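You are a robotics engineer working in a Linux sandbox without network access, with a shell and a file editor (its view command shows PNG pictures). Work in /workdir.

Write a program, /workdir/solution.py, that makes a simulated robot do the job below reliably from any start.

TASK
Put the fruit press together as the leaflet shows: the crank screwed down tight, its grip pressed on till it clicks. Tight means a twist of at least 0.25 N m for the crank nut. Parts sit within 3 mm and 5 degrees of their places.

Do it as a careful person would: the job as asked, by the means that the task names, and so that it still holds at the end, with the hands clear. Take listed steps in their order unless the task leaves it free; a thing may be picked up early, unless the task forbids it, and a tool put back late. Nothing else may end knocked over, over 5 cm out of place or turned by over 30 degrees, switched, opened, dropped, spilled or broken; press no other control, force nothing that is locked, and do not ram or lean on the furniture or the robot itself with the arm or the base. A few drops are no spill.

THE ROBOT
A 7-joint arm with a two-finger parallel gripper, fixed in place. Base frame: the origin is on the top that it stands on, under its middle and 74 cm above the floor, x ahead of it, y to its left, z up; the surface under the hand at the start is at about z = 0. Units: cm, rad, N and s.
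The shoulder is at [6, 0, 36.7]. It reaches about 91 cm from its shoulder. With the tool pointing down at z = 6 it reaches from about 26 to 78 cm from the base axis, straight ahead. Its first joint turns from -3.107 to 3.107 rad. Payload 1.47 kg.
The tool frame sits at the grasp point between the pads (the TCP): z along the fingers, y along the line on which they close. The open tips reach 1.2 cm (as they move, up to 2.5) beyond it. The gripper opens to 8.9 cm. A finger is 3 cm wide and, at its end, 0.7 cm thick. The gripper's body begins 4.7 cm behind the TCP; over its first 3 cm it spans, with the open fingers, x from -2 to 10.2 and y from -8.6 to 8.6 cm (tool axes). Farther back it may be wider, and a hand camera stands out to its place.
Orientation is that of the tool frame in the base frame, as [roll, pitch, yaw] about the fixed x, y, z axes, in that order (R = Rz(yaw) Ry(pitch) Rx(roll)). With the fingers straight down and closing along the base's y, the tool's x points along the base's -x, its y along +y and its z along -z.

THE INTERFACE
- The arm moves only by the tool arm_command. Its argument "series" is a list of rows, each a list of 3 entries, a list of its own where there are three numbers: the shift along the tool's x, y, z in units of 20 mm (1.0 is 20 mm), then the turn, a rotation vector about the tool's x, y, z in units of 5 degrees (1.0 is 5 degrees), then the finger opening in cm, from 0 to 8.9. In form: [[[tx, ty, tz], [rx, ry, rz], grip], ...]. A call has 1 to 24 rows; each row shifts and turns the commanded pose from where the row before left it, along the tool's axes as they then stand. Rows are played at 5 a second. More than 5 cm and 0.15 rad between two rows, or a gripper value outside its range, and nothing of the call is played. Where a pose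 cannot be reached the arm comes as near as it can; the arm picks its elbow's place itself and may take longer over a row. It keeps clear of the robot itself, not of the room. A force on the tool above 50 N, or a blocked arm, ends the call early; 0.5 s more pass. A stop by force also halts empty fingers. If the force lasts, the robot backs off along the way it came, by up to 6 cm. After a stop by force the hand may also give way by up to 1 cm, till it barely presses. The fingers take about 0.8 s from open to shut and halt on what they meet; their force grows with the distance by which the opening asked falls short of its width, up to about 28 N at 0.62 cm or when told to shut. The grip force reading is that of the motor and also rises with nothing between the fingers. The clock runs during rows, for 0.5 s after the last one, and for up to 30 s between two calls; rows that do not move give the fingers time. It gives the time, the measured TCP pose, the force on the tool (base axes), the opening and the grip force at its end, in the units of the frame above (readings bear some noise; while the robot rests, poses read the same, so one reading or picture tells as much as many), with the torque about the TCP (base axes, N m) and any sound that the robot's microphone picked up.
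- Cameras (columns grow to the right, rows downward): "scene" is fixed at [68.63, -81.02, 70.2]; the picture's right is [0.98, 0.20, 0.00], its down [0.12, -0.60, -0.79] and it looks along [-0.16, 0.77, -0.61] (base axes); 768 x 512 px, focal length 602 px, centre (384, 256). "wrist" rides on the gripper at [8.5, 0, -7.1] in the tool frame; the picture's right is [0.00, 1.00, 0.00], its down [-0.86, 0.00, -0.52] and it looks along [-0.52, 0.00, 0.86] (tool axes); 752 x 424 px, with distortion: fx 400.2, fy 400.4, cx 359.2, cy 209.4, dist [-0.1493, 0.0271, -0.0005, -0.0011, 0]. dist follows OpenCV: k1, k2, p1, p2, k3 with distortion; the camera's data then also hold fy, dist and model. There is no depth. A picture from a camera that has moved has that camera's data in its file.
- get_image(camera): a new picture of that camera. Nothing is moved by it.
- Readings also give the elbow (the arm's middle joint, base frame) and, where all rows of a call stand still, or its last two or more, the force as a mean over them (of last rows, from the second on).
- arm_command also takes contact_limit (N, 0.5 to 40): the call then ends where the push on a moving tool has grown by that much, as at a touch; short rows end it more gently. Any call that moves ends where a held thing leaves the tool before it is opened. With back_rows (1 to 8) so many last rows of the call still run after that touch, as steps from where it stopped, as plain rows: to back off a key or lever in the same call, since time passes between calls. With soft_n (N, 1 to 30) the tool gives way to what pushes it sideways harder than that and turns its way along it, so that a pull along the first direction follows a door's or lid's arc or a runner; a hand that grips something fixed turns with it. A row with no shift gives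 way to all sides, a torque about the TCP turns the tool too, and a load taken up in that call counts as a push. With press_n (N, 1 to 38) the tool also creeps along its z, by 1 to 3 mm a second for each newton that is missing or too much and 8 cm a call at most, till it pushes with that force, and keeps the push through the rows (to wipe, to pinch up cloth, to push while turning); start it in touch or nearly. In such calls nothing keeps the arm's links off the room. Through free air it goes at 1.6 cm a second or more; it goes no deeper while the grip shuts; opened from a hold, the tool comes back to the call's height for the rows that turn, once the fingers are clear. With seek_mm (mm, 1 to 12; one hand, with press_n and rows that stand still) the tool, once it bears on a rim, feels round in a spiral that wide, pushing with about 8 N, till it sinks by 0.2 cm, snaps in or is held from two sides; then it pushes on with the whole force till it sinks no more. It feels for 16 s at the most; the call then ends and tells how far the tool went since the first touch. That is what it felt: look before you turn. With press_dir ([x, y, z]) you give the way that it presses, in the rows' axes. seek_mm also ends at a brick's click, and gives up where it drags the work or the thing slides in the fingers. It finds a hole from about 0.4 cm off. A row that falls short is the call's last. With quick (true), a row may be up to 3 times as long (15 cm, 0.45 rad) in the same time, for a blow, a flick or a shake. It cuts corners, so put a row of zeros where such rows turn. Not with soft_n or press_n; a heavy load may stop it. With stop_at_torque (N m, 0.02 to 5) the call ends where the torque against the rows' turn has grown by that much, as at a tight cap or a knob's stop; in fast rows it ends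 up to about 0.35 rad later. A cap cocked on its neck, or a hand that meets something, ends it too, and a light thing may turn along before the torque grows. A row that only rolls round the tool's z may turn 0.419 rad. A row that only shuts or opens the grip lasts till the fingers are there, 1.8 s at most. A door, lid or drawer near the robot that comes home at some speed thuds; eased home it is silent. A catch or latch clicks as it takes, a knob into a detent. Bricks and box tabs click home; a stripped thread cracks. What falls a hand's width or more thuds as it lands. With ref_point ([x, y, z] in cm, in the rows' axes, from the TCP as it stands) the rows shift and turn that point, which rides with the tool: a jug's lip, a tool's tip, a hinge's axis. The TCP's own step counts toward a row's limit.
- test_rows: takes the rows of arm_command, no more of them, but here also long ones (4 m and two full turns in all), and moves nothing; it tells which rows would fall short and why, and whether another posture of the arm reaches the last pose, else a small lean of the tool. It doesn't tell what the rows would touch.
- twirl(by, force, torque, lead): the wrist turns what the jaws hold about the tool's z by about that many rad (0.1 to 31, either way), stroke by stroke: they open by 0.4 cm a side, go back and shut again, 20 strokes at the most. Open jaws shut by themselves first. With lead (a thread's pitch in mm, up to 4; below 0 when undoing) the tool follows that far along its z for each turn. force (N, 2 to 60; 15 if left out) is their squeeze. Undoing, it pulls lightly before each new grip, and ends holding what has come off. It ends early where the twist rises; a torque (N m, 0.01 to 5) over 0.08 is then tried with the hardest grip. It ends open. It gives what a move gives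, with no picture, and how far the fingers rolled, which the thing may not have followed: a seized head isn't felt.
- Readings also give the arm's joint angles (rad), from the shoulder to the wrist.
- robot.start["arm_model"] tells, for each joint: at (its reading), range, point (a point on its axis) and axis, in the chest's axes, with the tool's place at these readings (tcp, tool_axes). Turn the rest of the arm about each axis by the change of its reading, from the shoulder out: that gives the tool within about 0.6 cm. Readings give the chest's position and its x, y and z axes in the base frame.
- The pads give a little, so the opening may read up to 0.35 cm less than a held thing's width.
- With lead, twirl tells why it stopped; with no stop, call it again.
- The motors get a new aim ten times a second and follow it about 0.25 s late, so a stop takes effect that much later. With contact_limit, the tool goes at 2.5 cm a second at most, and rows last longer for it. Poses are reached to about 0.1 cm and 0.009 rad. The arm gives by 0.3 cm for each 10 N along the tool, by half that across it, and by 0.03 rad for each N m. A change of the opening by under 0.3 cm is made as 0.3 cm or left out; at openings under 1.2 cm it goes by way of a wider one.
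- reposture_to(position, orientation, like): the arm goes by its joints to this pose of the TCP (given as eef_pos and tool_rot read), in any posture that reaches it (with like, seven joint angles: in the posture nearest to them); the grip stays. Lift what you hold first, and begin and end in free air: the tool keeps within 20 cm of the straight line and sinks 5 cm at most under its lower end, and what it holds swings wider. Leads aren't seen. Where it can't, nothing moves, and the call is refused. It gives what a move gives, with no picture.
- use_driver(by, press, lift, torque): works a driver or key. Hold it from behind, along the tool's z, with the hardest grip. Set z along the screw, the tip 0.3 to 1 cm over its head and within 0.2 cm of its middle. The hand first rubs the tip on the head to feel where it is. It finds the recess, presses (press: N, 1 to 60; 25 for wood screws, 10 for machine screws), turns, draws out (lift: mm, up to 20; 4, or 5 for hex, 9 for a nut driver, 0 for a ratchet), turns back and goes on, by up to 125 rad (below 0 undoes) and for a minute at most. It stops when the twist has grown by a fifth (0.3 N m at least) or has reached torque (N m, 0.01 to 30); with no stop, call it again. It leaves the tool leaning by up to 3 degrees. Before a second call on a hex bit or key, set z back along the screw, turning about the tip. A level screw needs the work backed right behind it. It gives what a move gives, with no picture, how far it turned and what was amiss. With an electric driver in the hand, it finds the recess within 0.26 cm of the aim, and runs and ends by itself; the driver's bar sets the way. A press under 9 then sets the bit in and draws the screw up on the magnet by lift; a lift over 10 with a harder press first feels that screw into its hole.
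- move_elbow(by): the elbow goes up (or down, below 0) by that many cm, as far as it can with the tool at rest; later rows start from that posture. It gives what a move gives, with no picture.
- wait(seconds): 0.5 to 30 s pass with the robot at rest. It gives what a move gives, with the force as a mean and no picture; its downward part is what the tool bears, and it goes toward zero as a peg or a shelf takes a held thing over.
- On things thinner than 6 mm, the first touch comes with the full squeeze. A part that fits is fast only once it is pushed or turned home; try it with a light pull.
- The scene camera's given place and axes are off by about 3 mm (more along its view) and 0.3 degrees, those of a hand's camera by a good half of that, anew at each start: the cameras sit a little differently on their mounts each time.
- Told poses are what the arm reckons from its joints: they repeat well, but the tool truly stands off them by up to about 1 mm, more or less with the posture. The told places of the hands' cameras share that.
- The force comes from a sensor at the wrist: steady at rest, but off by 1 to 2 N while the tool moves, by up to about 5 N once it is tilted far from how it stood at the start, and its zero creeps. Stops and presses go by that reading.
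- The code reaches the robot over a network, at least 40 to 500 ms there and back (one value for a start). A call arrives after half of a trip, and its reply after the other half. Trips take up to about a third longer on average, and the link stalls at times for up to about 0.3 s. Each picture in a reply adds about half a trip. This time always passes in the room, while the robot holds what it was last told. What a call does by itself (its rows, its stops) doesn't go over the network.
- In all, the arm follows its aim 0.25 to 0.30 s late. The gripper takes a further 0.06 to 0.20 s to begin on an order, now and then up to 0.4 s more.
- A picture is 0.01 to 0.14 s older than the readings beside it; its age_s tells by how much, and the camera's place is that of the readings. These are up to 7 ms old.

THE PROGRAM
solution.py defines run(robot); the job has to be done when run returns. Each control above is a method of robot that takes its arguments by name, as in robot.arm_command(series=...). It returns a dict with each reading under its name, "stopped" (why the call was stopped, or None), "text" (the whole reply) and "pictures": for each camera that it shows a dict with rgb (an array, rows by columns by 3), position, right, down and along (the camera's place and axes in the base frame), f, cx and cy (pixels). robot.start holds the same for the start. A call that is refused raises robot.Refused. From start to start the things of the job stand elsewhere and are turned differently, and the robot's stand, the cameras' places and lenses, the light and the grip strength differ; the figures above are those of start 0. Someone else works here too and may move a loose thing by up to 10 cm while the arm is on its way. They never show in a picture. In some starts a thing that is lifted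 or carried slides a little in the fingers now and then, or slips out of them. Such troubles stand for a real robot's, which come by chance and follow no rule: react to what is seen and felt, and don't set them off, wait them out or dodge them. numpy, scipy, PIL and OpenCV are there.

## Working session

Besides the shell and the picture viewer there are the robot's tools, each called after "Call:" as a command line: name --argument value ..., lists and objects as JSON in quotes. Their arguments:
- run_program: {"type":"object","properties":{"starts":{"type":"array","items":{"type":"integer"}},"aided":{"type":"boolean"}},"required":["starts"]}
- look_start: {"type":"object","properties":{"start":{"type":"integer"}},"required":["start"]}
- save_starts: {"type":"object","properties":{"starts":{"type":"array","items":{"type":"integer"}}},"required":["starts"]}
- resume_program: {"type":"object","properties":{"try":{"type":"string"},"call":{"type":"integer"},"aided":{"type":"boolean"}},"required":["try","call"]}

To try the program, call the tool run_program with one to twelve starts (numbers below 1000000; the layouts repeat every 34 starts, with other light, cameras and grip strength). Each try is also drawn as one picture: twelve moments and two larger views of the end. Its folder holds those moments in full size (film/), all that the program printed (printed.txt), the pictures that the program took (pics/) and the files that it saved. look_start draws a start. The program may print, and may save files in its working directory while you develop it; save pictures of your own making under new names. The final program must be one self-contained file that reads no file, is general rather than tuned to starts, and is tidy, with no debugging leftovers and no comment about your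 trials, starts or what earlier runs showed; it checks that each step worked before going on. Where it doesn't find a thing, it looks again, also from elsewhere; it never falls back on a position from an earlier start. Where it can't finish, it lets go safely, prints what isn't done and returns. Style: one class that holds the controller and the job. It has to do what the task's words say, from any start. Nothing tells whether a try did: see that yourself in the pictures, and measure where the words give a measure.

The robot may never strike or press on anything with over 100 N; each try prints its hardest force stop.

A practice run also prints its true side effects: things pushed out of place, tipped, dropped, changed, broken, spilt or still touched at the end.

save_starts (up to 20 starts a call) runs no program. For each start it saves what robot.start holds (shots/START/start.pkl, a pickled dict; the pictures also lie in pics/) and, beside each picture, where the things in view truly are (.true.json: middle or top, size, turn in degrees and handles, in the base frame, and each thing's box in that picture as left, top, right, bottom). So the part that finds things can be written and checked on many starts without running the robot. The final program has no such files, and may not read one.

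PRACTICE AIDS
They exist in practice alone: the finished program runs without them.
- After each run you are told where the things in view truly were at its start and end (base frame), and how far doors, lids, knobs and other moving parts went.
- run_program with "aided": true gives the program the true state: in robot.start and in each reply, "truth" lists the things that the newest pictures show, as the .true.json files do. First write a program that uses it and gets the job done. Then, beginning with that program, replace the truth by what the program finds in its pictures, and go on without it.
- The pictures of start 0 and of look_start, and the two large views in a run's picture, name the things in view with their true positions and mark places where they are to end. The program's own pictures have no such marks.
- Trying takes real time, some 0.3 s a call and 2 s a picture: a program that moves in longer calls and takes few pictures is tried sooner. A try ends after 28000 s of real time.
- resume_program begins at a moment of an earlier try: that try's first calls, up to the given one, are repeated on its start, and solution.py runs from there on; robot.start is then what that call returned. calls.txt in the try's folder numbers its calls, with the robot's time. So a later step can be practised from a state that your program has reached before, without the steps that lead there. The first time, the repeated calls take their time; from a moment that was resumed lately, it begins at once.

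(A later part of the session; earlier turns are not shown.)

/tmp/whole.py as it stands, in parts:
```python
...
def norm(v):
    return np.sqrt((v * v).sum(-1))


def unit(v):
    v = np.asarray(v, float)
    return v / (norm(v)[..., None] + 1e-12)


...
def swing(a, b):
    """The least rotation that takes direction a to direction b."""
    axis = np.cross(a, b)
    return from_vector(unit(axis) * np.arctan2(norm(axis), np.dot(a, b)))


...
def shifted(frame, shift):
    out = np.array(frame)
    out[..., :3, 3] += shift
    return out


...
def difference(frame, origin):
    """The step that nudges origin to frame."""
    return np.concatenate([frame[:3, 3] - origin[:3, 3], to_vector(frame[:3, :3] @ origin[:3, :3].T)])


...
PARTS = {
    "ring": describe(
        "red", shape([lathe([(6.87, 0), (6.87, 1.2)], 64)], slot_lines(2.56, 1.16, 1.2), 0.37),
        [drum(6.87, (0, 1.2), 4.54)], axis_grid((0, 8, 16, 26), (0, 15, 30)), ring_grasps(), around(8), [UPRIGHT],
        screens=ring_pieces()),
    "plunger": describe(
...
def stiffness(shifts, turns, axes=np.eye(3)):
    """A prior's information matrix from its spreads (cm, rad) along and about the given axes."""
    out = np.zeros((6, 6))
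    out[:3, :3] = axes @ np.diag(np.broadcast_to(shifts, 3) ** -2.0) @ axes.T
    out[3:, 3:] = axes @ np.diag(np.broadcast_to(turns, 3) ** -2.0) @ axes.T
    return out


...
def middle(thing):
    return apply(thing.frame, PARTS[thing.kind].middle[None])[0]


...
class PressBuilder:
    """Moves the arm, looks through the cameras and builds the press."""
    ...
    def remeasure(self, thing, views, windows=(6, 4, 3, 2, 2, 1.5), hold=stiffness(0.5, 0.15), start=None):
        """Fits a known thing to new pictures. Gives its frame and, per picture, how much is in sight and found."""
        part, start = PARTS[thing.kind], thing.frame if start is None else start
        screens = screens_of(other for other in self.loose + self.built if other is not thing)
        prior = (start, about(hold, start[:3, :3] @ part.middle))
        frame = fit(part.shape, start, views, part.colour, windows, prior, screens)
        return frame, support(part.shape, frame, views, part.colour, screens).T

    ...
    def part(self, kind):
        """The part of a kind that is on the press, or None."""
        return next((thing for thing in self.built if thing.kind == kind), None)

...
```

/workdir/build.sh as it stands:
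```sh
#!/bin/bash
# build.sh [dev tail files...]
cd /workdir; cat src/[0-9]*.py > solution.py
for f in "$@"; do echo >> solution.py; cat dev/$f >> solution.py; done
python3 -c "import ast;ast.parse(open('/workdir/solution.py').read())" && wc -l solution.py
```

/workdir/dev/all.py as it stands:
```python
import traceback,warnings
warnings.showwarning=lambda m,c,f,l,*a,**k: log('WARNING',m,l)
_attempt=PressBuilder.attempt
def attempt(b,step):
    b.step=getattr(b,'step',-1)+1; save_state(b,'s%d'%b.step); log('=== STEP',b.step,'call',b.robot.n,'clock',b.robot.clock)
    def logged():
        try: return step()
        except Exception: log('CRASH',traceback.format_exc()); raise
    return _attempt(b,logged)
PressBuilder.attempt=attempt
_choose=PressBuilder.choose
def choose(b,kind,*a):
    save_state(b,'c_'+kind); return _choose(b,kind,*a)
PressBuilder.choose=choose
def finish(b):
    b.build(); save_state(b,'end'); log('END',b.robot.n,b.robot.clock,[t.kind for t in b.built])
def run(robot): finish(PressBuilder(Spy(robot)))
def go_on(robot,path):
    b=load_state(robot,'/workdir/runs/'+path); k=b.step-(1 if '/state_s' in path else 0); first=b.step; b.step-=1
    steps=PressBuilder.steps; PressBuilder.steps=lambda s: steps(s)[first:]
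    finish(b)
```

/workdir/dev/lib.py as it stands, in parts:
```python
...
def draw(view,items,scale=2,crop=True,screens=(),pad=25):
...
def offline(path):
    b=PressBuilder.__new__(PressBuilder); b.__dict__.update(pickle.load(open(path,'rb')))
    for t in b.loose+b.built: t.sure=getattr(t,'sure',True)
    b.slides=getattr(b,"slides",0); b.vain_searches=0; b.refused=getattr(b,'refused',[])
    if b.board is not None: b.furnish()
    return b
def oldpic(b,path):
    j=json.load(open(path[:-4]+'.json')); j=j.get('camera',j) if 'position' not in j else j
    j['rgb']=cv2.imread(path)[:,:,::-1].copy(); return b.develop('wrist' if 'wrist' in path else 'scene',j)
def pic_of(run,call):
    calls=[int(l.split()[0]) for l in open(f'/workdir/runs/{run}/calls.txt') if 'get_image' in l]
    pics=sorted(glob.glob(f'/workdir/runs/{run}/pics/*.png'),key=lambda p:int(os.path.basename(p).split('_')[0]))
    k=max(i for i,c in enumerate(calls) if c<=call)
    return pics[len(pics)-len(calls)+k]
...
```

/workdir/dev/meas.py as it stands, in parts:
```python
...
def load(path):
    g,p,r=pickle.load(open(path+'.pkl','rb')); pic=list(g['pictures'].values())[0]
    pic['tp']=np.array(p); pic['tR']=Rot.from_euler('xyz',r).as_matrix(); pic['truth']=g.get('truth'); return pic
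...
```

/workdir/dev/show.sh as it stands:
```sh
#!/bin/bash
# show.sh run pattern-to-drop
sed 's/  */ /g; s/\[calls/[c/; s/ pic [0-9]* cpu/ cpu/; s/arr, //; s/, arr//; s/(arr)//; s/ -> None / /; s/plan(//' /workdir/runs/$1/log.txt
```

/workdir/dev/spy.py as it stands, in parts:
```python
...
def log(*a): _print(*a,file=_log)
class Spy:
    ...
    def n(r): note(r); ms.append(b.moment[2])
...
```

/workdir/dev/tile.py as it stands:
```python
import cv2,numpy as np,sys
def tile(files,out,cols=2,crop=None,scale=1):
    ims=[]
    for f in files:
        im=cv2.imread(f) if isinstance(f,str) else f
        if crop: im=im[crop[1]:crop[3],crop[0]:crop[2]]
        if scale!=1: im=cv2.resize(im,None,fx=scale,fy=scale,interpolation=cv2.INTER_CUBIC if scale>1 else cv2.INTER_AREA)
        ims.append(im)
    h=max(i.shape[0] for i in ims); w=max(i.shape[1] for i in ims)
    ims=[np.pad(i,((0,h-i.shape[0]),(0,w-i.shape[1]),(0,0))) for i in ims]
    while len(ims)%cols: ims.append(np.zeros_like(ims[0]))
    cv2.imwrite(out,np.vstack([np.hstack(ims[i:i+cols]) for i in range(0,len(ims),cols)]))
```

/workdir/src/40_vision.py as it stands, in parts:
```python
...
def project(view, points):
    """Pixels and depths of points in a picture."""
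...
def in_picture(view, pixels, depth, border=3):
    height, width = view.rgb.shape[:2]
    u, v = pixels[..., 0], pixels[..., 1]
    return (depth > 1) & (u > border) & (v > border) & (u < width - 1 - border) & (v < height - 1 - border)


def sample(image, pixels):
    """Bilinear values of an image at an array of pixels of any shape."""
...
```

```bash
cd /workdir; cat dev/sum.sh dev/odd.sh; dev/sum.sh 043; for s in 136 140 146 172; do echo "--- $s"; sed -n '/=== STEP 9/,/=== STEP 10/p' runs/043_start$s/log.txt | grep -v "crank True\|press \[\|inspect\|put_aside\|call [0-9]* arm" | cut -c1-170; done
```

```text
#!/bin/bash
# sum.sh run-number : one block per start
for d in /workdir/runs/$1_*; do n=$(basename $d); l=$d/log.txt
echo "$n $(grep -h '^Not done\|put together' $d/printed.txt | cut -c1-60) | $(grep '^END' $l | cut -d'[' -f1) steps@$(grep '=== STEP' $l | awk '{printf "%s ",$5}')| lost $(grep -c 'left the tool' $l) thud $(grep -c thud $l) search $(grep -c '^ *search' $l) slide $(grep -c '^ *slide' $l) takeF $(grep -c '^ *take.*False' $l) insF $(grep -c '^ *insert.*False' $l) confF $(grep -c '^ *confirm.*False' $l) seek $(grep -c seek_mm $l) setdown $(grep -c '^ *set_down' $l) laydown $(grep -c '^ *lay_down' $l) findpress $(grep -c '^ *find_press' $l) trav $(grep -c 'TRAVEL FAILED' $l) crash $(grep -c '^CRASH' $l) warn $(grep -c '^WARNING' $l)"
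done
#!/bin/bash
# odd.sh run [from to] : the log without the routine lines
/workdir/dev/show.sh $1 | awk -v a=${2:-0} -v b=${3:-99999} '{ if (match($0,/\[c [0-9]+/)) c=substr($0,RSTART+3,RLENGTH-3)+0; if (c>=a && c<=b) print }' | grep -v "^ *refused\|^ *sink\|^ *press \[\|measure_held.*True\|^ *close_on.*True\|^ *sight.*-> \[\|^ *let_go\|^ *put_aside\|^ *bring_over.*visit\|^ *seen_in True\|^ *confirm.*True\|^ *insert.*True\|^ *crank True\|^ *push_round.*False\|^ *plan_transfer.*-> \|^ *inspect\|call.*press_n.*None | \[\]\|^ *touch.*-> \[" | sed 's/ cpu [0-9]*//; s/<bound.*>>//; s/; the commanded pose.*|/ |/' | cut -c1-${W:-170}
043_start136 The press is put together. | END 1131 1889.3  steps@0 31 64 238 522 554 599 631 671 856 1079 1119 1130 | lost 0 thud 0 search 1 slide 2 takeF 2 insF 0 confF 0 seek 0 setdown 2 laydown 0 findpress 0 trav 0 crash 0 warn 0
043_start140 The press is put together. | END 992 2082.2  steps@0 32 67 216 434 467 503 533 600 794 940 981 991 | lost 0 thud 0 search 0 slide 2 takeF 0 insF 0 confF 0 seek 4 setdown 2 laydown 0 findpress 0 trav 0 crash 0 warn 0
043_start146 The press is put together. | END 1061 1831.1  steps@0 35 76 251 541 575 610 654 685 884 1008 1051 1060 | lost 0 thud 0 search 0 slide 4 takeF 1 insF 0 confF 0 seek 3 setdown 2 laydown 0 findpress 0 trav 0 crash 0 warn 0
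043_start172 The press is put together. | END 1067 1840.2  steps@0 32 63 279 543 592 625 658 698 897 1016 1058 1066 | lost 1 thud 0 search 1 slide 3 takeF 2 insF 0 confF 0 seek 1 setdown 2 laydown 0 findpress 0 trav 0 crash 0 warn 0
--- 136
=== STEP 9 call 856 clock 1467.1
plan_transfer(grip[-26.91  -8.26   2.64] t81 q0.93, arr) -> None [calls 873-872 pic 166 cpu 0] 
plan_transfer(grip[-26.91  -8.26   2.64] t81 q0.93, arr) -> None [calls 873-872 pic 166 cpu 0] 
plan_transfer(grip[-26.91  -8.26   2.64] t81 q0.93, arr) -> plan(grip g35 w4.2 c3.1 tilt 9/9 open 6.4/6.4) [calls 873-872 pic 166 cpu 2] 
 sight(grip[-26.91  -8.26   2.64] t81 q0.93) -> None [calls 879-879 pic 167 cpu 0] 
take(plan(grip g35 w4.2 c3.1 tilt 9/9 open 6.4/6.4)) -> False [calls 873-879 pic 167 cpu 0] 
plan_transfer(grip[-26.92  -8.28   2.58] t81 q0.87, arr) -> None [calls 903-902 pic 172 cpu 0] 
plan_transfer(grip[-26.92  -8.28   2.58] t81 q0.87, arr) -> None [calls 903-902 pic 172 cpu 0] 
plan_transfer(grip[-26.92  -8.28   2.58] t81 q0.87, arr) -> plan(grip g26 w4.2 c3.2 tilt 10/9 open 6.4/6.4) [calls 903-902 pic 172 cpu 2] 
 sight(grip[-26.92  -8.28   2.58] t81 q0.87) -> None [calls 909-909 pic 173 cpu 0] 
take(plan(grip g26 w4.2 c3.2 tilt 10/9 open 6.4/6.4)) -> False [calls 903-909 pic 173 cpu 0] 
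 plan_slide(grip[-26.89  -8.22   2.64] t81 q0.88) -> touch( tilt 20 shift [1.34 3.23 0.  ]) [calls 939-938 pic 178 cpu 2] 
  touch(touch( tilt 20 shift [1.34 3.23 0.  ])) -> [ 0.3 -0.6 -0.1] [calls 939-947 pic 178 cpu 0] 
 draw(touch( tilt 20 shift [1.34 3.23 0.  ])) -> [ 3.23  1.35 -0.82] [calls 939-949 pic 178 cpu 0] 
slide(grip[-25.56  -4.98   2.64] t81 q0.88) -> True [calls 939-950 pic 178 cpu 2] 
plan_transfer(grip[-26.87  -8.25   2.58] t81 q0.88, arr) -> None [calls 968-967 pic 183 cpu 0] 
plan_transfer(grip[-26.87  -8.25   2.58] t81 q0.88, arr) -> None [calls 968-967 pic 183 cpu 0] 
plan_transfer(grip[-26.87  -8.25   2.58] t81 q0.88, arr) -> plan(grip g27 w4.2 c3.0 tilt 13/9 open 6.4/6.4) [calls 968-967 pic 183 cpu 2] 
 sight(grip[-26.87  -8.25   2.58] t81 q0.88) -> [-0.06  0.07 -0.06] [calls 974-974 pic 184 cpu 0] 
 close_on(arr, 4.20) -> True [calls 975-977 pic 184 cpu 0] 
 measure_held() -> True [calls 980-980 pic 185 cpu 0] q0.99 w4.20 moved [0.09 0.06 0.02] [ 0.27  0.12 -0.39]
take(plan(grip g27 w4.2 c3.0 tilt 13/9 open 6.4/6.4)) -> True [calls 968-980 pic 185 cpu 0] 
  measure_held(rec) -> True [calls 987-986 pic 186 cpu 0] q0.95 w4.20 moved [0. 0. 0.] [-0. -0.  0.]
  measure_held(rec) -> True [calls 990-989 pic 187 cpu 0] q0.97 w4.20 moved [0. 0. 0.] [ 0.  0. -0.]
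 bring_over(arr, 0.80) -> visit(tilt 9 open 6.6) [calls 981-989 pic 187 cpu 1] 
 sink(arr, -0.60, 2.50, 0.08) -> True [calls 990-990 pic 187 cpu 0] at [-7.99 14.    2.23] F [ 0.  -0.3 -0.2]
 let_go(6.55) -> grip[-7.19 15.92  2.54] t81 q1.00 [calls 991-992 pic 187 cpu 0] 
set_down(arr, 0.00) -> True [calls 981-992 pic 187 cpu 1] 
plan_transfer(grip[-7.7  16.02  2.66] t84 q0.93, arr) -> plan(grip g8 w2.6 c3.8 tilt 14/70 open 4.8/4.8) [calls 1007-1006 pic 191 cpu 1] 
 sight(grip[-7.7  16.02  2.66] t84 q0.93) -> [-0.01  0.01 -0.11] [calls 1011-1011 pic 192 cpu 0] 
 close_on(arr, 2.60) -> True [calls 1012-1014 pic 192 cpu 0] 
 measure_held() -> True [calls 1017-1017 pic 193 cpu 0] q0.82 w2.55 moved [0.13 0.   0.08] [0.07 1.55 0.23]
take(plan(grip g8 w2.6 c3.8 tilt 14/70 open 4.8/4.8)) -> True [calls 1007-1017 pic 193 cpu 0] 
  measure_held(rec) -> True [calls 1024-1023 pic 194 cpu 0] q0.83 w2.55 moved [0. 0. 0.] [0. 0. 0.]
  measure_held(rec) -> True [calls 1027-1026 pic 195 cpu 0] q0.85 w2.55 moved [ 0. -0.  0.] [-0. -0.  0.]
 bring_over(arr, 2.85) -> visit(tilt 69 open 4.9) [calls 1018-1026 pic 195 cpu 1] 
 sink(arr, 1.25, 3.50, 0.08) -> True [calls 1029-1029 pic 195 cpu 0] at [-0.73 -6.27 23.74] F [ 1.5 -0.2  1.8]
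 sink(arr, 0.50, 4.00, 0.12) -> True [calls 1030-1030 pic 195 cpu 0] at [-0.74 -6.27 23.01] F [ 1.2 -0.5  1.6]
 on_pin([ 1.  -0.3  1.5]) -> True [calls 1032-1036 pic 195 cpu 0] 
 sink(arr, 0.10, 4.00, 0.12) -> True [calls 1037-1037 pic 195 cpu 0] at [-0.73 -6.23 22.58] F [ 1.3 -0.2  1.8]
 let_go(4.90) -> grip[-0.74 -6.23 24.68] t0 q1.00 [calls 1038-1039 pic 195 cpu 0] 
put_grip(arr) -> None [calls 1018-1039 pic 195 cpu 1] 
 touch(touch( tilt 0 shift [0. 0. 0.])) -> [-0.2 -0.3  0. ] [calls 1057-1063 pic 199 cpu 0] 
press_on(grip[-0.73 -6.22 24.66] t0 q0.86, [37.54 -3.85 26.76], 38) -> None [calls 1057-1066 pic 199 cpu 0] 
=== STEP 10 call 1079 clock 1815.9
--- 140
=== STEP 9 call 794 clock 1707.6
plan_transfer(grip[-16.31 -15.88   2.09] t180 q0.76, arr) -> None [calls 814-813 pic 147 cpu 0] 
plan_transfer(grip[-16.31 -15.88   2.09] t180 q0.76, arr) -> None [calls 814-813 pic 147 cpu 0] 
plan_transfer(grip[-16.31 -15.88   2.09] t180 q0.76, arr) -> plan(grip g18 w1.8 c3.3 tilt 45/54 open 4.0/4.0) [calls 814-813 pic 147 cpu 1] 
 sight(grip[-16.31 -15.88   2.09] t180 q0.76) -> [-0.05  0.06 -0.06] [calls 821-821 pic 148 cpu 0] 
 close_on(arr, 1.78) -> True [calls 822-824 pic 148 cpu 0] 
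 measure_held() -> True [calls 828-828 pic 149 cpu 0] q0.93 w1.68 moved [-0.13 -0.06 -0.01] [ 0.65 -1.38 -0.09]
take(plan(grip g18 w1.8 c3.3 tilt 45/54 open 4.0/4.0)) -> True [calls 814-828 pic 149 cpu 0] 
  measure_held(rec) -> True [calls 835-834 pic 150 cpu 0] q0.96 w1.68 moved [ 0. -0.  0.] [-0.  0.  0.]
  measure_held(rec) -> True [calls 838-837 pic 151 cpu 0] q0.96 w1.68 moved [-0.  0.  0.] [-0.  0.  0.]
 bring_over(arr, 0.80) -> visit(tilt 55 open 4.0) [calls 829-837 pic 151 cpu 1] 
 sink(arr, -0.60, 2.50, 0.08) -> True [calls 838-838 pic 151 cpu 0] at [19.96 -8.03  2.3 ] F [-1.2 -0.4  0.7]
 let_go(4.03) -> grip[21.43 -6.56  2.61] t82 q1.00 [calls 839-840 pic 151 cpu 0] 
set_down(arr, 0.00) -> True [calls 829-840 pic 151 cpu 1] 
plan_transfer(grip[21.44 -6.56  2.55] t81 q0.95, arr) -> plan(grip g8 w2.6 c3.8 tilt 11/70 open 4.8/4.8) [calls 857-856 pic 155 cpu 1] 
 sight(grip[21.44 -6.56  2.55] t81 q0.95) -> [ 0.05  0.03 -0.04] [calls 861-861 pic 156 cpu 0] 
 close_on(arr, 2.60) -> True [calls 862-864 pic 156 cpu 0] 
 measure_held() -> True [calls 867-867 pic 157 cpu 0] q0.89 w2.55 moved [-0.05 -0.1   0.03] [ 0.31 -0.56  0.31]
take(plan(grip g8 w2.6 c3.8 tilt 11/70 open 4.8/4.8)) -> True [calls 857-867 pic 157 cpu 0] 
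  measure_held(rec) -> True [calls 873-872 pic 158 cpu 0] q0.89 w2.55 moved [-0.  0.  0.] [-0.  0.  0.]
  measure_held(rec) -> True [calls 876-875 pic 159 cpu 0] q0.88 w2.55 moved [0. 0. 0.] [ 0. -0.  0.]
 bring_over(arr, 2.85) -> visit(tilt 71 open 4.9) [calls 868-875 pic 159 cpu 1] 
 sink(arr, 1.25, 3.50, 0.08) -> True [calls 878-878 pic 159 cpu 0] at [ 5.83  1.94 24.3 ] F [-0.7  2.1  0.8]
 sink(arr, 1.25, 3.50, 0.08) -> True [calls 881-881 pic 159 cpu 0] at [ 5.89  2.05 23.57] F [0.7 2.6 0.4]
 sink(arr, 0.50, 4.00, 0.12) -> True [calls 882-882 pic 159 cpu 0] at [ 5.9   2.03 22.88] F [2.  3.3 1. ]
 on_pin([-0.4  2.1  0.2]) -> True [calls 884-887 pic 159 cpu 0] 
 sink(arr, 0.10, 4.00, 0.12) -> True [calls 888-888 pic 159 cpu 0] at [ 5.9   2.02 22.47] F [1.  3.7 1.8]
 let_go(4.90) -> grip[ 5.9   2.03 24.57] t0 q1.00 [calls 889-890 pic 159 cpu 0] 
put_grip(arr) -> None [calls 868-890 pic 159 cpu 1] 
 touch(touch( tilt 0 shift [0. 0. 0.])) -> [0.  0.  0.1] [calls 908-914 pic 163 cpu 0] 
press_on(grip[ 5.88  1.88 24.55] t0 q0.86, [ 31.92 -36.01  26.66], 38) -> None [calls 908-921 pic 163 cpu 0] 
=== STEP 10 call 940 clock 1988.0
--- 146
=== STEP 9 call 884 clock 1562.5
plan_transfer(grip[-20.72 -16.99   1.23] t82 q0.93, arr) -> plan(grip g11 w2.6 c3.0 tilt 27/55 open 4.8/4.8) [calls 897-896 pic 164 cpu 1] 
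 sight(grip[-20.72 -16.99   1.23] t82 q0.93) -> [ 0.01 -0.06 -0.06] [calls 902-902 pic 165 cpu 0] 
   creep stop left 0.34 at [-19.33 -16.44   4.21] call 903 [-0.6  0.2  1.1] stopped in row 10: the force on the tool changed by as much as was asked; the commanded pose n
 close_on(arr, 2.60) -> False [calls 903-903 pic 165 cpu 0] 
take(plan(grip g11 w2.6 c3.0 tilt 27/55 open 4.8/4.8)) -> False [calls 897-905 pic 165 cpu 0] 
plan_transfer(grip[-20.74 -17.03   1.22] t81 q0.85, arr) -> plan(grip g11 w2.6 c3.7 tilt 26/55 open 4.8/4.8) [calls 930-929 pic 170 cpu 1] 
 sight(grip[-20.74 -17.03   1.22] t81 q0.85) -> [-0.03 -0.11 -0.06] [calls 934-934 pic 171 cpu 0] 
 close_on(arr, 2.60) -> True [calls 935-937 pic 171 cpu 0] 
 measure_held() -> True [calls 940-940 pic 172 cpu 0] q0.90 w2.55 moved [ 0.09 -0.04  0.06] [ 0.32  0.56 -0.3 ]
take(plan(grip g11 w2.6 c3.7 tilt 26/55 open 4.8/4.8)) -> True [calls 930-940 pic 172 cpu 0] 
  measure_held(rec) -> True [calls 946-945 pic 173 cpu 0] q0.77 w2.55 moved [ 0.  0. -0.] [0. 0. 0.]
  measure_held(rec) -> True [calls 949-948 pic 174 cpu 0] q0.78 w2.55 moved [ 0.  0. -0.] [0. 0. 0.]
 bring_over(arr, 2.85) -> visit(tilt 55 open 4.9) [calls 941-948 pic 174 cpu 1] 
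 sink(arr, 1.25, 3.50, 0.08) -> True [calls 951-951 pic 174 cpu 0] at [-0.72  6.2  23.82] F [-1.2 -0.3  0.2]
 sink(arr, 0.50, 4.00, 0.12) -> True [calls 952-952 pic 174 cpu 0] at [-0.73  6.21 23.02] F [-1.  -0.1 -0.3]
 on_pin([-0.8  0.  -0.4]) -> True [calls 954-957 pic 174 cpu 0] 
 sink(arr, 0.10, 4.00, 0.12) -> True [calls 958-958 pic 174 cpu 0] at [-0.74  6.17 22.55] F [-0.7  0.  -0.4]
 let_go(4.90) -> grip[-0.74  6.17 24.65] t0 q1.00 [calls 959-960 pic 174 cpu 0] 
put_grip(arr) -> None [calls 941-960 pic 174 cpu 1] 
 touch(touch( tilt 0 shift [0. 0. 0.])) -> [-0.4 -0.3  0. ] [calls 979-986 pic 178 cpu 0] 
press_on(grip[-0.78  6.16 24.67] t1 q0.81, [ 40.82 -36.21  26.77], 38) -> None [calls 979-991 pic 178 cpu 0] 
=== STEP 10 call 1008 clock 1753.4
--- 172
=== STEP 9 call 897 clock 1587.8
plan_transfer(grip[-27.96  -7.27   2.61] t81 q0.90, arr) -> None [calls 911-910 pic 167 cpu 0] 
plan_transfer(grip[-27.96  -7.27   2.61] t81 q0.90, arr) -> None [calls 911-910 pic 167 cpu 0] 
plan_transfer(grip[-27.96  -7.27   2.61] t81 q0.90, arr) -> plan(grip g25 w1.8 c2.6 tilt 31/31 open 4.0/4.0) [calls 911-910 pic 167 cpu 2] 
 sight(grip[-27.96  -7.27   2.61] t81 q0.90) -> [ 0.04 -0.05 -0.05] [calls 916-916 pic 168 cpu 0] 
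 close_on(arr, 1.78) -> True [calls 917-919 pic 168 cpu 0] 
 measure_held() -> True [calls 922-922 pic 169 cpu 0] q0.94 w1.68 moved [ 0.09 -0.01  0.03] [0.29 0.81 0.52]
take(plan(grip g25 w1.8 c2.6 tilt 31/31 open 4.0/4.0)) -> True [calls 911-922 pic 169 cpu 0] 
  measure_held(rec) -> True [calls 926-925 pic 170 cpu 0] q0.94 w1.68 moved [-0. -0. -0.] [ 0. -0.  0.]
  measure_held(rec) -> True [calls 929-928 pic 171 cpu 0] q0.89 w1.68 moved [-0.  0. -0.] [ 0. -0. -0.]
 bring_over(arr, 0.80) -> visit(tilt 31 open 4.0) [calls 923-928 pic 171 cpu 1] 
 sink(arr, -0.60, 2.50, 0.08) -> True [calls 929-929 pic 171 cpu 0] at [-8.   13.99  2.26] F [0.6 0.2 0.4]
 let_go(4.03) -> grip[-6.08 13.2   2.56] t82 q1.00 [calls 930-931 pic 171 cpu 0] 
set_down(arr, 0.00) -> True [calls 923-931 pic 171 cpu 1] 
plan_transfer(grip[-6.09 13.01  2.6 ] t79 q0.94, arr) -> plan(grip g9 w2.6 c3.5 tilt 10/70 open 4.8/4.8) [calls 948-947 pic 175 cpu 1] 
 sight(grip[-6.09 13.01  2.6 ] t79 q0.94) -> [ 0.08 -0.01 -0.03] [calls 951-951 pic 176 cpu 0] 
 close_on(arr, 2.60) -> True [calls 952-954 pic 176 cpu 0] 
 measure_held() -> True [calls 957-957 pic 177 cpu 0] q0.97 w2.55 moved [ 0.06 -0.01 -0.14] [-0.04  3.62 -0.13]
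take(plan(grip g9 w2.6 c3.5 tilt 10/70 open 4.8/4.8)) -> True [calls 948-957 pic 177 cpu 0] 
  measure_held(rec) -> True [calls 963-962 pic 178 cpu 0] q0.84 w2.55 moved [-0.  0. -0.] [-0.  0. -0.]
  measure_held(rec) -> True [calls 966-965 pic 179 cpu 0] q0.83 w2.55 moved [0. 0. 0.] [0. 0. 0.]
 bring_over(arr, 2.85) -> visit(tilt 74 open 4.9) [calls 958-965 pic 179 cpu 1] 
 sink(arr, 1.25, 3.50, 0.08) -> True [calls 968-968 pic 179 cpu 0] at [-4.93 -3.7  23.66] F [1.  0.1 1.3]
 sink(arr, 0.50, 4.00, 0.12) -> True [calls 969-969 pic 179 cpu 0] at [-4.96 -3.7  22.95] F [1.  0.3 1.1]
 on_pin([1.  0.1 1. ]) -> True [calls 971-975 pic 179 cpu 0] 
 sink(arr, 0.10, 4.00, 0.12) -> True [calls 976-976 pic 179 cpu 0] at [-4.96 -3.71 22.48] F [0.7 0.1 1.7]
 let_go(4.90) -> grip[-4.97 -3.7  24.58] t0 q1.00 [calls 977-978 pic 179 cpu 0] 
put_grip(arr) -> None [calls 958-978 pic 179 cpu 1] 
 touch(touch( tilt 0 shift [0. 0. 0.])) -> [ 0.4 -0.2 -0.5] [calls 994-1000 pic 183 cpu 0] 
press_on(grip[-4.95 -3.73 24.62] t1 q0.82, [36.23  0.88 26.72], 38) -> None [calls 994-1004 pic 183 cpu 0] 
=== STEP 10 call 1016 clock 1767.3
```

```bash
cd /workdir && cat > dev/e4.py <<'E'
_bo=PressBuilder.bring_over; _wrong=[1.35,-0.95]
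def bring_over(b,goals,height):
    v=_bo(b,goals,height)
    if v and height>2 and b.held and b.held.kind=='grip' and _wrong:
        f=b.part('nut').frame; k=_wrong.pop(0); v.seat=shifted(v.seat,k*f[:3,1] if k>0 else 1.35*f[:3,0]); log('WRONG SEAT',k)
    return v
PressBuilder.bring_over=bring_over
def run(robot): go_on(robot,'043_start146/state_s9_*.pkl')
E
./build.sh spy.py all.py e4.py; cat > dev/t31.py <<'E'
exec(open('/workdir/dev/lib.py').read())
ims=[]
for st,call in (('state_c_grip_8[0-9][0-9]',879),('state_c_grip_8[0-9][0-9]',909)):
    b=offline(sorted(glob.glob(f'/workdir/runs/043_start136/{st}.pkl'))[-1]); b.width=6.4
    t=[t for t in b.loose if t.kind=='grip'][0]
    p=pic_of('043_start136',call); v=oldpic(b,p); print(p)
    axes=swing(Z,unit(middle(t)-v.frame[:3,3]))
    f,s=b.remeasure(t,[v],(12,8,6,4,3,2,2),stiffness(np.array([.4,.4,.05]),.03,axes)); print(s.T,difference(f,t.frame))
    ims.append(draw(v,[(PARTS['grip'].shape,f)],1,False))
tile(ims,'/workdir/dev/a.png',2)
E
python3 dev/t31.py
```

```text
2701 solution.py
/workdir/runs/043_start136/pics/947_wrist.png
[[0.321 0.   ]] [-0.035 -0.021 -0.015  0.    -0.    -0.   ]
/workdir/runs/043_start136/pics/978_wrist.png
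[[0.469 0.   ]] [ 0.497  0.013  0.311  0.012 -0.005 -0.015]
```

View /workdir/dev/a.png

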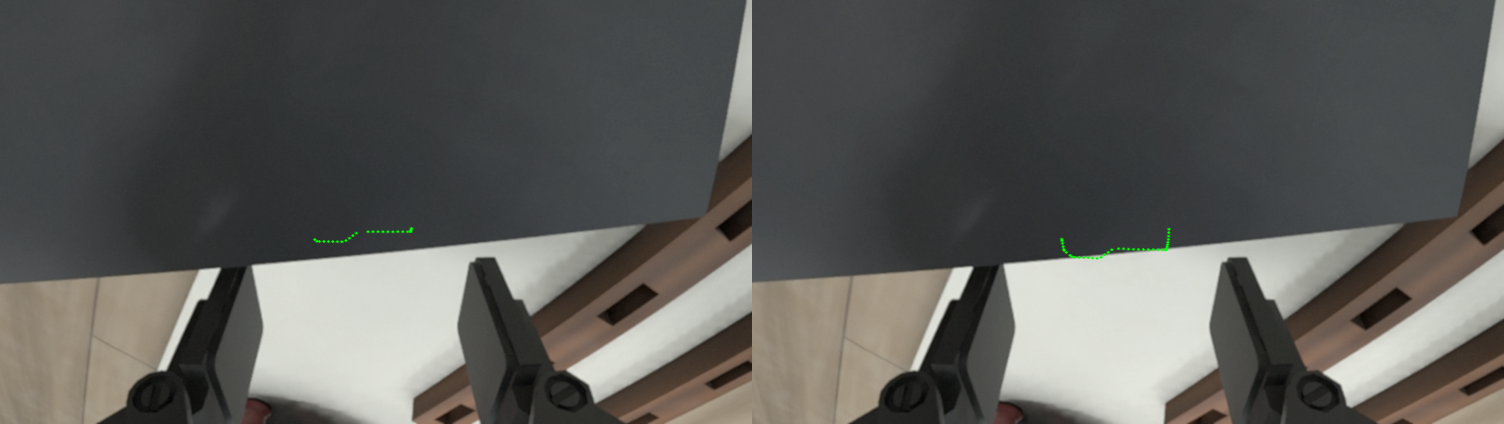

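Call:
resume_program --try "043_start146" --call 884

```text
start 146: the program ran to its end; ended at 2008 s after 298 calls; force stops 0; side effects: none; picture: runs/044_start146/film.png
truly, at the start (base frame, cm): oak stave middle [57.6, -47.7, 2.5], turned 22.0 degrees; oak stave middle [70.4, -49.5, 1.3], turned -90.0 degrees; oak stave middle [58.9, -38.2, 6.7], turned 126.0 degrees; oak stave middle [64.9, -38.0, 6.7], turned -21.0 degrees; oak stave middle [79.8, -38.8, 1.9], turned -103.0 degrees; oak stave middle [76.8, -42.4, 3.6], turned 0.0 degrees; oak stave middle [57.9, -24.9, 1.9], turned 155.0 degrees; oak stave middle [53.3, -45.4, 1.9], turned 12.0 degrees; slotted ring middle [19.4, -20.5, 2.0], turned 73.0 degrees; pressing plunger middle [2.3, -35.6, 7.0], turned -152.0 degrees; spacer block middle [5.9, -22.8, 2.9], turned -139.0 degrees; thrust washer middle [62.6, -22.3, 1.8], turned -38.0 degrees; crank nut middle [17.2, -37.7, 2.7], turned 2.0 degrees; crank grip middle [60.8, -13.1, 1.2], turned 105.0 degrees; fruit press leaflet middle [11.0, -60.0, 13.3], turned 180.0 degrees
truly, at the end (base frame, cm): oak stave middle [39.9, -35.6, 10.2], turned 0.0 degrees; oak stave middle [45.5, -30.1, 10.2], turned -90.0 degrees; oak stave middle [34.5, -30.0, 10.2], turned 90.0 degrees; oak stave middle [36.1, -33.9, 10.2], turned -45.0 degrees; oak stave middle [43.9, -26.1, 10.2], turned -45.0 degrees; oak stave middle [40.0, -24.6, 10.2], turned 180.0 degrees; oak stave middle [43.9, -34.0, 10.2], turned -135.0 degrees; oak stave middle [36.1, -26.1, 10.2], turned -135.0 degrees; slotted ring middle [40.0, -30.1, 14.5], turned -45.0 degrees; pressing plunger middle [40.1, -30.0, 10.4], turned -78.0 degrees; spacer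 block middle [40.0, -30.1, 17.5], turned 107.0 degrees; thrust washer middle [40.0, -30.0, 19.4], turned -66.0 degrees; crank nut middle [39.6, -31.9, 22.0], turned -102.0 degrees; crank grip middle [38.8, -36.1, 24.4], turned -70.0 degrees; press pan middle [40.0, -28.7, 11.1], turned 180.0 degrees; fruit press board middle [40.0, -32.5, 1.6], turned 180.0 degrees
The press is put together.
```

```bash
cd /workdir; grep -n "WRONG\|on_pin\|sink\|let_go\|thud\|left the\|set_down\|take(" runs/044_start146/log.txt | cut -c1-150; grep -n "^def " src/40_vision.py src/30_shapes.py | cut -c1-150
```

```text
9:take(plan(grip g11 w2.6 c3.0 tilt 28/55 open 4.8/4.8)) -> True [calls 13-24 pic 6 cpu 0] 
15:WRONG SEAT 1.35
16: sink(arr, 1.25, 3.50, 0.08) -> True [calls 35-35 pic 8 cpu 0] at [-0.83  6.42 23.63] F [-0.5  0.3 -0.3]
17: sink(arr, 0.50, 4.00, 0.12) -> True [calls 36-36 pic 8 cpu 0] at [-0.85  6.41 22.88] F [-0.5  0.   0.2]
18: on_pin([-0.5 -0.1 -0.2]) -> False [calls 38-50 pic 8 cpu 0] 
24:  sink(arr, -0.60, 2.50, 0.08) -> True [calls 60-60 pic 11 cpu 0] at [33.98  0.02  1.44] F [-0.7 -0.1  0.8]
25:  let_go(4.90) -> grip[33.98  0.02  3.54] t0 q1.00 [calls 61-62 pic 11 cpu 0] 
26: set_down(arr, 0.00) -> True [calls 53-62 pic 11 cpu 1] 
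34:take(plan(grip g2 w2.6 c0.5 tilt 14/15 open 4.8/4.8)) -> True [calls 80-91 pic 17 cpu 0] 
40:WRONG SEAT -0.95
41: sink(arr, 1.25, 3.50, 0.08) -> True [calls 99-99 pic 19 cpu 0] at [ 0.66  7.53 23.56] F [-0.4  0.2 -0.3]
42: sink(arr, 0.50, 4.00, 0.12) -> True [calls 100-100 pic 19 cpu 0] at [ 0.63  7.56 22.8 ] F [-0.6  0.  -0.4]
43: on_pin([-0.6 -0.1  0. ]) -> False [calls 102-113 pic 19 cpu 0] 
47:   call 119 arm_command {} F [-0.1 -0.3  0.1] M [ 0.02 -0.02  0.01] w 1.44 | stopped in row 9: the held thing left the tool; the commanded pose is 
49: set_down(arr, 0.00) -> False [calls 116-119 pic 21 cpu 0] 
59:take(plan(grip g13 w2.6 c2.2 tilt 41/40 open 4.8/4.8)) -> True [calls 149-160 pic 30 cpu 0] 
65: sink(arr, 1.25, 3.50, 0.08) -> True [calls 172-172 pic 32 cpu 0] at [ 0.5   6.26 24.36] F [-0.5 -0.3  0.1]
66: sink(arr, 1.25, 3.50, 0.08) -> True [calls 175-175 pic 32 cpu 0] at [ 0.33  6.15 24.32] F [-0.5  0.5  0.2]
67: sink(arr, 1.25, 3.50, 0.08) -> True [calls 178-178 pic 32 cpu 0] at [ 0.4   5.97 24.35] F [0.  0.4 0.6]
68: sink(arr, 1.25, 3.50, 0.08) -> True [calls 181-181 pic 32 cpu 0] at [ 0.55  6.07 24.35] F [-0.5  0.1  0.1]
69: sink(arr, 1.25, 3.50, 0.08) -> True [calls 184-184 pic 32 cpu 0] at [ 0.67  6.12 24.35] F [-0.1  0.2  0.2]
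70: sink(arr, 1.25, 3.50, 0.08) -> True [calls 187-187 pic 32 cpu 0] at [ 0.59  6.3  23.57] F [-0.5 -0.1 -0.1]
71: sink(arr, 0.50, 4.00, 0.12) -> True [calls 188-188 pic 32 cpu 0] at [ 0.59  6.26 22.83] F [-0.3 -0.1 -0.6]
72: on_pin([-0.6  0.1 -0.4]) -> True [calls 190-193 pic 32 cpu 0] 
73: sink(arr, 0.10, 4.00, 0.12) -> True [calls 194-194 pic 32 cpu 0] at [ 0.54  6.28 22.49] F [-1.5  0.1  2.3]
74: let_go(4.90) -> grip[ 0.54  6.27 24.59] t0 q1.00 [calls 195-196 pic 32 cpu 0] 
src/40_vision.py:6:def project(view, points):
src/40_vision.py:20:def in_picture(view, pixels, depth, border=3):
src/40_vision.py:26:def sample(image, pixels):
src/40_vision.py:35:def make_view(picture):
src/40_vision.py:48:def colour_mask(view, colour):
src/40_vision.py:66:def look_up(view, image, points, outside=np.nan):
src/40_vision.py:72:def hidden(points, eye, solids, frame):
src/40_vision.py:94:def visible_edges(model, frame, view, screens=()):
src/40_vision.py:119:def find_edges(view, edges, window, mask=None):
src/40_vision.py:143:def stiffness(shifts, turns, axes=np.eye(3)):
src/40_vision.py:151:def about(information, lever):
src/40_vision.py:158:def fit(model, frame, views, colour=None, windows=(8, 6, 4, 3, 2, 2, 1.5), prior=None, screens=()):
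src/40_vision.py:184:def support(model, frame, views, colour=None, screens=(), slack=1.5):
src/30_shapes.py:4:def lathe(profile, sides=40, centre=(0, 0, 0)):
src/30_shapes.py:10:def bevelled_disc(radius, height, bevel):
src/30_shapes.py:14:def bevelled_box(sides, bevel):
src/30_shapes.py:18:def solid(corners):
src/30_shapes.py:33:def outline(corners, normal):
src/30_shapes.py:38:def circle(radius, height, normal=Z, sides=24):
src/30_shapes.py:42:def rectangle(frame, length, width, normal=Z):
src/30_shapes.py:47:def shape(bodies, lines=(), gap=0.3):
src/30_shapes.py:63:def joined(pieces):
src/30_shapes.py:72:def spread_out(points, count):
```

```bash
cd /workdir && cat > dev/t32.py <<'E'
exec(open('/workdir/dev/lib.py').read())
def edge(b,p,a,bb,n):
    v=oldpic(b,p); out=[]
    for s in np.linspace(0,1,9):
        q=np.array(a)+(np.array(bb)-a)*s; pts=q+np.arange(-1.5,1.5,.02)[:,None]*np.array(n)
        px,d=project(v,pts)[:2]
        if not in_picture(v,px,d).all(): continue
        g=sample(v.light.mean(2)[...,None] if v.light.ndim==3 else v.light,px).ravel(); k=np.abs(np.gradient(g)).argmax()
        out.append((round(float(pts[k]@np.abs(n)),2),round(float(g[-1]-g[0]),2)))
    print(os.path.basename(p),v.frame[:3,3],out)
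b=offline(glob.glob('/workdir/runs/043_start136/state_s9*.pkl')[0])
for p in ('947','978'): edge(b,f'/workdir/runs/043_start136/pics/{p}_wrist.png',(13.4,8,10),(13.4,20,10),(1,0,0))
edge(b,'/workdir/runs/043_start136/pics/978_wrist.png',(9,22,10),(13,22,10),(0,1,0))
b=offline(glob.glob('/workdir/runs/043_start140/state_s9*.pkl')[0])
for p in ('1216','1273','1313'):
    edge(b,f'/workdir/runs/041_start140/pics/{p}_wrist.png',(0,-13.4,7),(12,-13.4,7),(0,-1,0))
for p in ('1258','1284','1248','1209'):
    edge(b,f'/workdir/runs/041_start140/pics/{p}_wrist.png',(13.4,-12,10),(13.4,12,10),(1,0,0))
    edge(b,f'/workdir/runs/041_start140/pics/{p}_wrist.png',(13.4,-12,7),(13.4,12,7),(1,0,0))
E
python3 dev/t32.py; sed -n 1,25p src/40_vision.py | head -24
```

```text
947_wrist.png [ 9.089 17.532 15.989] [(13.92, 0.3), (13.92, 0.32), (14.88, 0.3), (14.22, 0.11), (13.92, 0.69), (13.92, 0.67), (13.92, 0.65), (13.92, 0.54), (13.92, -0.11)]
978_wrist.png [ 9.179 17.552 16.051] [(13.9, 0.31), (13.9, 0.33), (14.88, 0.32), (14.22, 0.12), (13.9, 0.71), (13.9, 0.69), (13.9, 0.67), (13.9, 0.55), (13.9, -0.12)]
978_wrist.png [ 9.179 17.552 16.051] []
1216_wrist.png [ -0.309 -22.082  29.144] [(-13.82, 0.15), (-13.32, 0.17), (-14.66, 0.15), (-14.7, 0.14), (-14.58, 0.03), (-14.66, 0.03), (-13.3, 0.21), (-13.32, 0.2), (-13.3, 0.13)]
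1273_wrist.png [-10.362 -24.21   24.838] [(-13.24, 0.06), (-13.22, 0.06), (-14.88, 0.01), (-14.56, -0.03), (-13.74, 0.04), (-13.28, 0.17), (-14.88, 0.01), (-13.26, 0.52), (-13.24, 0.6)]
1313_wrist.png [-10.452 -24.219  24.777] [(-13.3, 0.06), (-13.28, 0.05), (-13.32, -0.0), (-14.64, -0.03), (-13.78, 0.03), (-13.26, 0.19), (-14.4, 0.01), (-13.28, 0.53), (-13.26, 0.61)]
1258_wrist.png [  7.991 -20.251  28.344] [(13.94, 0.39), (13.96, 0.42), (13.94, 0.39), (13.94, 0.39), (12.56, -0.13), (12.26, -0.38), (13.94, 0.11), (12.2, -0.27), (12.66, -0.25)]
1258_wrist.png [  7.991 -20.251  28.344] [(14.88, 0.17), (14.88, 0.08), (14.88, 0.1), (14.88, 0.09), (12.42, -0.46), (13.26, -0.37), (13.1, -0.4), (12.22, -0.4), (12.66, -0.4)]
1284_wrist.png [ 23.681 -21.462  28.964] [(13.76, -0.08), (13.74, -0.07), (13.7, -0.05), (13.78, -0.02), (12.18, -0.33), (14.78, 0.02), (13.46, 0.02), (12.52, 0.01), (12.22, -0.02)]
1284_wrist.png [ 23.681 -21.462  28.964] [(14.62, 0.16), (12.16, 0.01), (12.14, 0.01), (12.14, 0.01), (12.2, 0.04), (14.54, 0.11), (14.5, 0.12), (14.46, 0.13), (13.9, 0.12)]
1248_wrist.png [14.428  8.198 23.9  ] [(13.88, 0.18), (13.88, 0.17), (14.0, 0.17), (13.88, 0.07), (12.34, -0.36)]
1248_wrist.png [14.428  8.198 23.9  ] [(13.78, 0.17), (13.9, 0.17), (13.74, 0.05), (13.74, 0.15), (13.74, 0.13)]
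1209_wrist.png [28.859 -5.508 29.095] [(13.74, -0.13), (13.76, -0.14), (13.76, -0.12), (13.8, -0.07), (12.32, -0.3), (14.88, 0.01), (12.8, 0.0)]
1209_wrist.png [28.859 -5.508 29.095] [(14.66, 0.2), (14.42, 0.05), (14.62, 0.02), (14.04, 0.08), (14.08, 0.1), (14.68, 0.03), (14.48, 0.04), (14.08, 0.07)]
# ------------------------------------------------------------------------------------------------ pictures

TONES = np.array([[1 / 3, 1.4, 0], [1 / 3, -1.4, 1.4], [1 / 3, 0, -1.4]], np.float32)


def project(view, points):
    """Pixels and depths of points in a picture."""
    local = (points - view.frame[:3, 3]) @ view.frame[:3, :3]
    depth = local[..., 2]
    near = np.maximum(depth, 0.5)
    x, y = np.clip(local[..., 0] / near, -3, 3), np.clip(local[..., 1] / near, -3, 3)
    k1, k2, p1, p2, k3 = view.dist
    r2 = x * x + y * y
    radial = 1 + r2 * (k1 + r2 * (k2 + r2 * k3))
    u = x * radial + 2 * p1 * x * y + p2 * (r2 + 2 * x * x)
    v = y * radial + p1 * (r2 + 2 * y * y) + 2 * p2 * x * y
    return np.stack([u * view.focal[0] + view.centre[0], v * view.focal[1] + view.centre[1]], -1), depth


def in_picture(view, pixels, depth, border=3):
    height, width = view.rgb.shape[:2]
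    u, v = pixels[..., 0], pixels[..., 1]
    return (depth > 1) & (u > border) & (v > border) & (u < width - 1 - border) & (v < height - 1 - border)
```

```bash
cd /workdir && cat > dev/t33.py <<'E'
exec(open('/workdir/dev/lib.py').read())
E={'front top':((13.9,-11,10),(13.9,20,10),X,Z),'front low':((13.9,-11,7),(13.9,20,7),X,-Z),'right top':((-5,-13.4,10),(12,-13.4,10),-Y,Z),'right low':((-5,-13.4,7),(12,-13.4,7),-Y,-Z),'left top':((-5,22,10),(12,22,10),Y,Z),'left low':((-5,22,7),(12,22,7),Y,-Z)}
for run in ('043_start136','043_start140','043_start146','040_start112'):
    b=offline(glob.glob(f'/workdir/runs/{run}/state_s9*.pkl')[0]); b.width=8
    rows={k:[] for k in E}
    for p in sorted(glob.glob(f'/workdir/runs/{run}/pics/*_wrist.png')):
        j=json.load(open(p[:-4]+'.json')); c=np.array(j['position'])
        if norm(c[:2])>45 or np.dot(unit(np.array([8,5,10])-c),j['along'])<.6: continue
        v=oldpic(b,p); c=v.frame[:3,3]; g=v.light.mean(2)
        for k,(a,e,n1,n2) in E.items():
            for q in np.linspace(a,e,12):
                if ((c-q)@n1>0)==((c-q)@n2>0): continue
                t=unit(np.array(e)-a); n=unit(np.cross(t,c-q)); n*=np.sign(n@(n1+n2))
                s=np.arange(-1.3,1.3,.02); px,d=project(v,q+s[:,None]*n)
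                if not in_picture(v,px,d).all(): continue
                y=sample(g[...,None],px).ravel(); dy=np.gradient(y); i=dy.argmax()
                if y[:15].mean()<.33 and y[-15:].mean()-y[:15].mean()>.15 and y[:max(i-12,1)].std()<.015: rows[k].append((n@n1,n@n2,s[i]))
    for k,r in rows.items():
        r=np.array(r)
        if len(r)>8:
            x=least_squares(lambda x:r[:,:2]@x-r[:,2],[0,0],loss='cauchy',f_scale=.05).x
            print(run,k,len(r),'out',x.round(2),'resid',np.median(np.abs(r[:,:2]@x-r[:,2])).round(2),'n spread',r[:,1].min().round(2),r[:,1].max().round(2))
E
python3 dev/t33.py
```

```text
043_start136 front top 32 out [-0.08  0.19] resid 0.02 n spread 0.05 0.59
043_start136 front low 129 out [-0.09  0.19] resid 0.04 n spread 0.08 0.88
043_start136 left top 112 out [-0.41  0.13] resid 0.03 n spread 0.05 0.86
043_start136 left low 25 out [-0.45  0.3 ] resid 0.01 n spread 0.14 0.66
043_start140 front low 15 out [-0.08  0.24] resid 0.03 n spread 0.39 1.0
043_start140 right top 10 out [-0.26  0.19] resid 0.06 n spread 0.38 0.94
043_start146 right low 12 out [-0.51  0.36] resid 0.01 n spread 0.58 0.73
```

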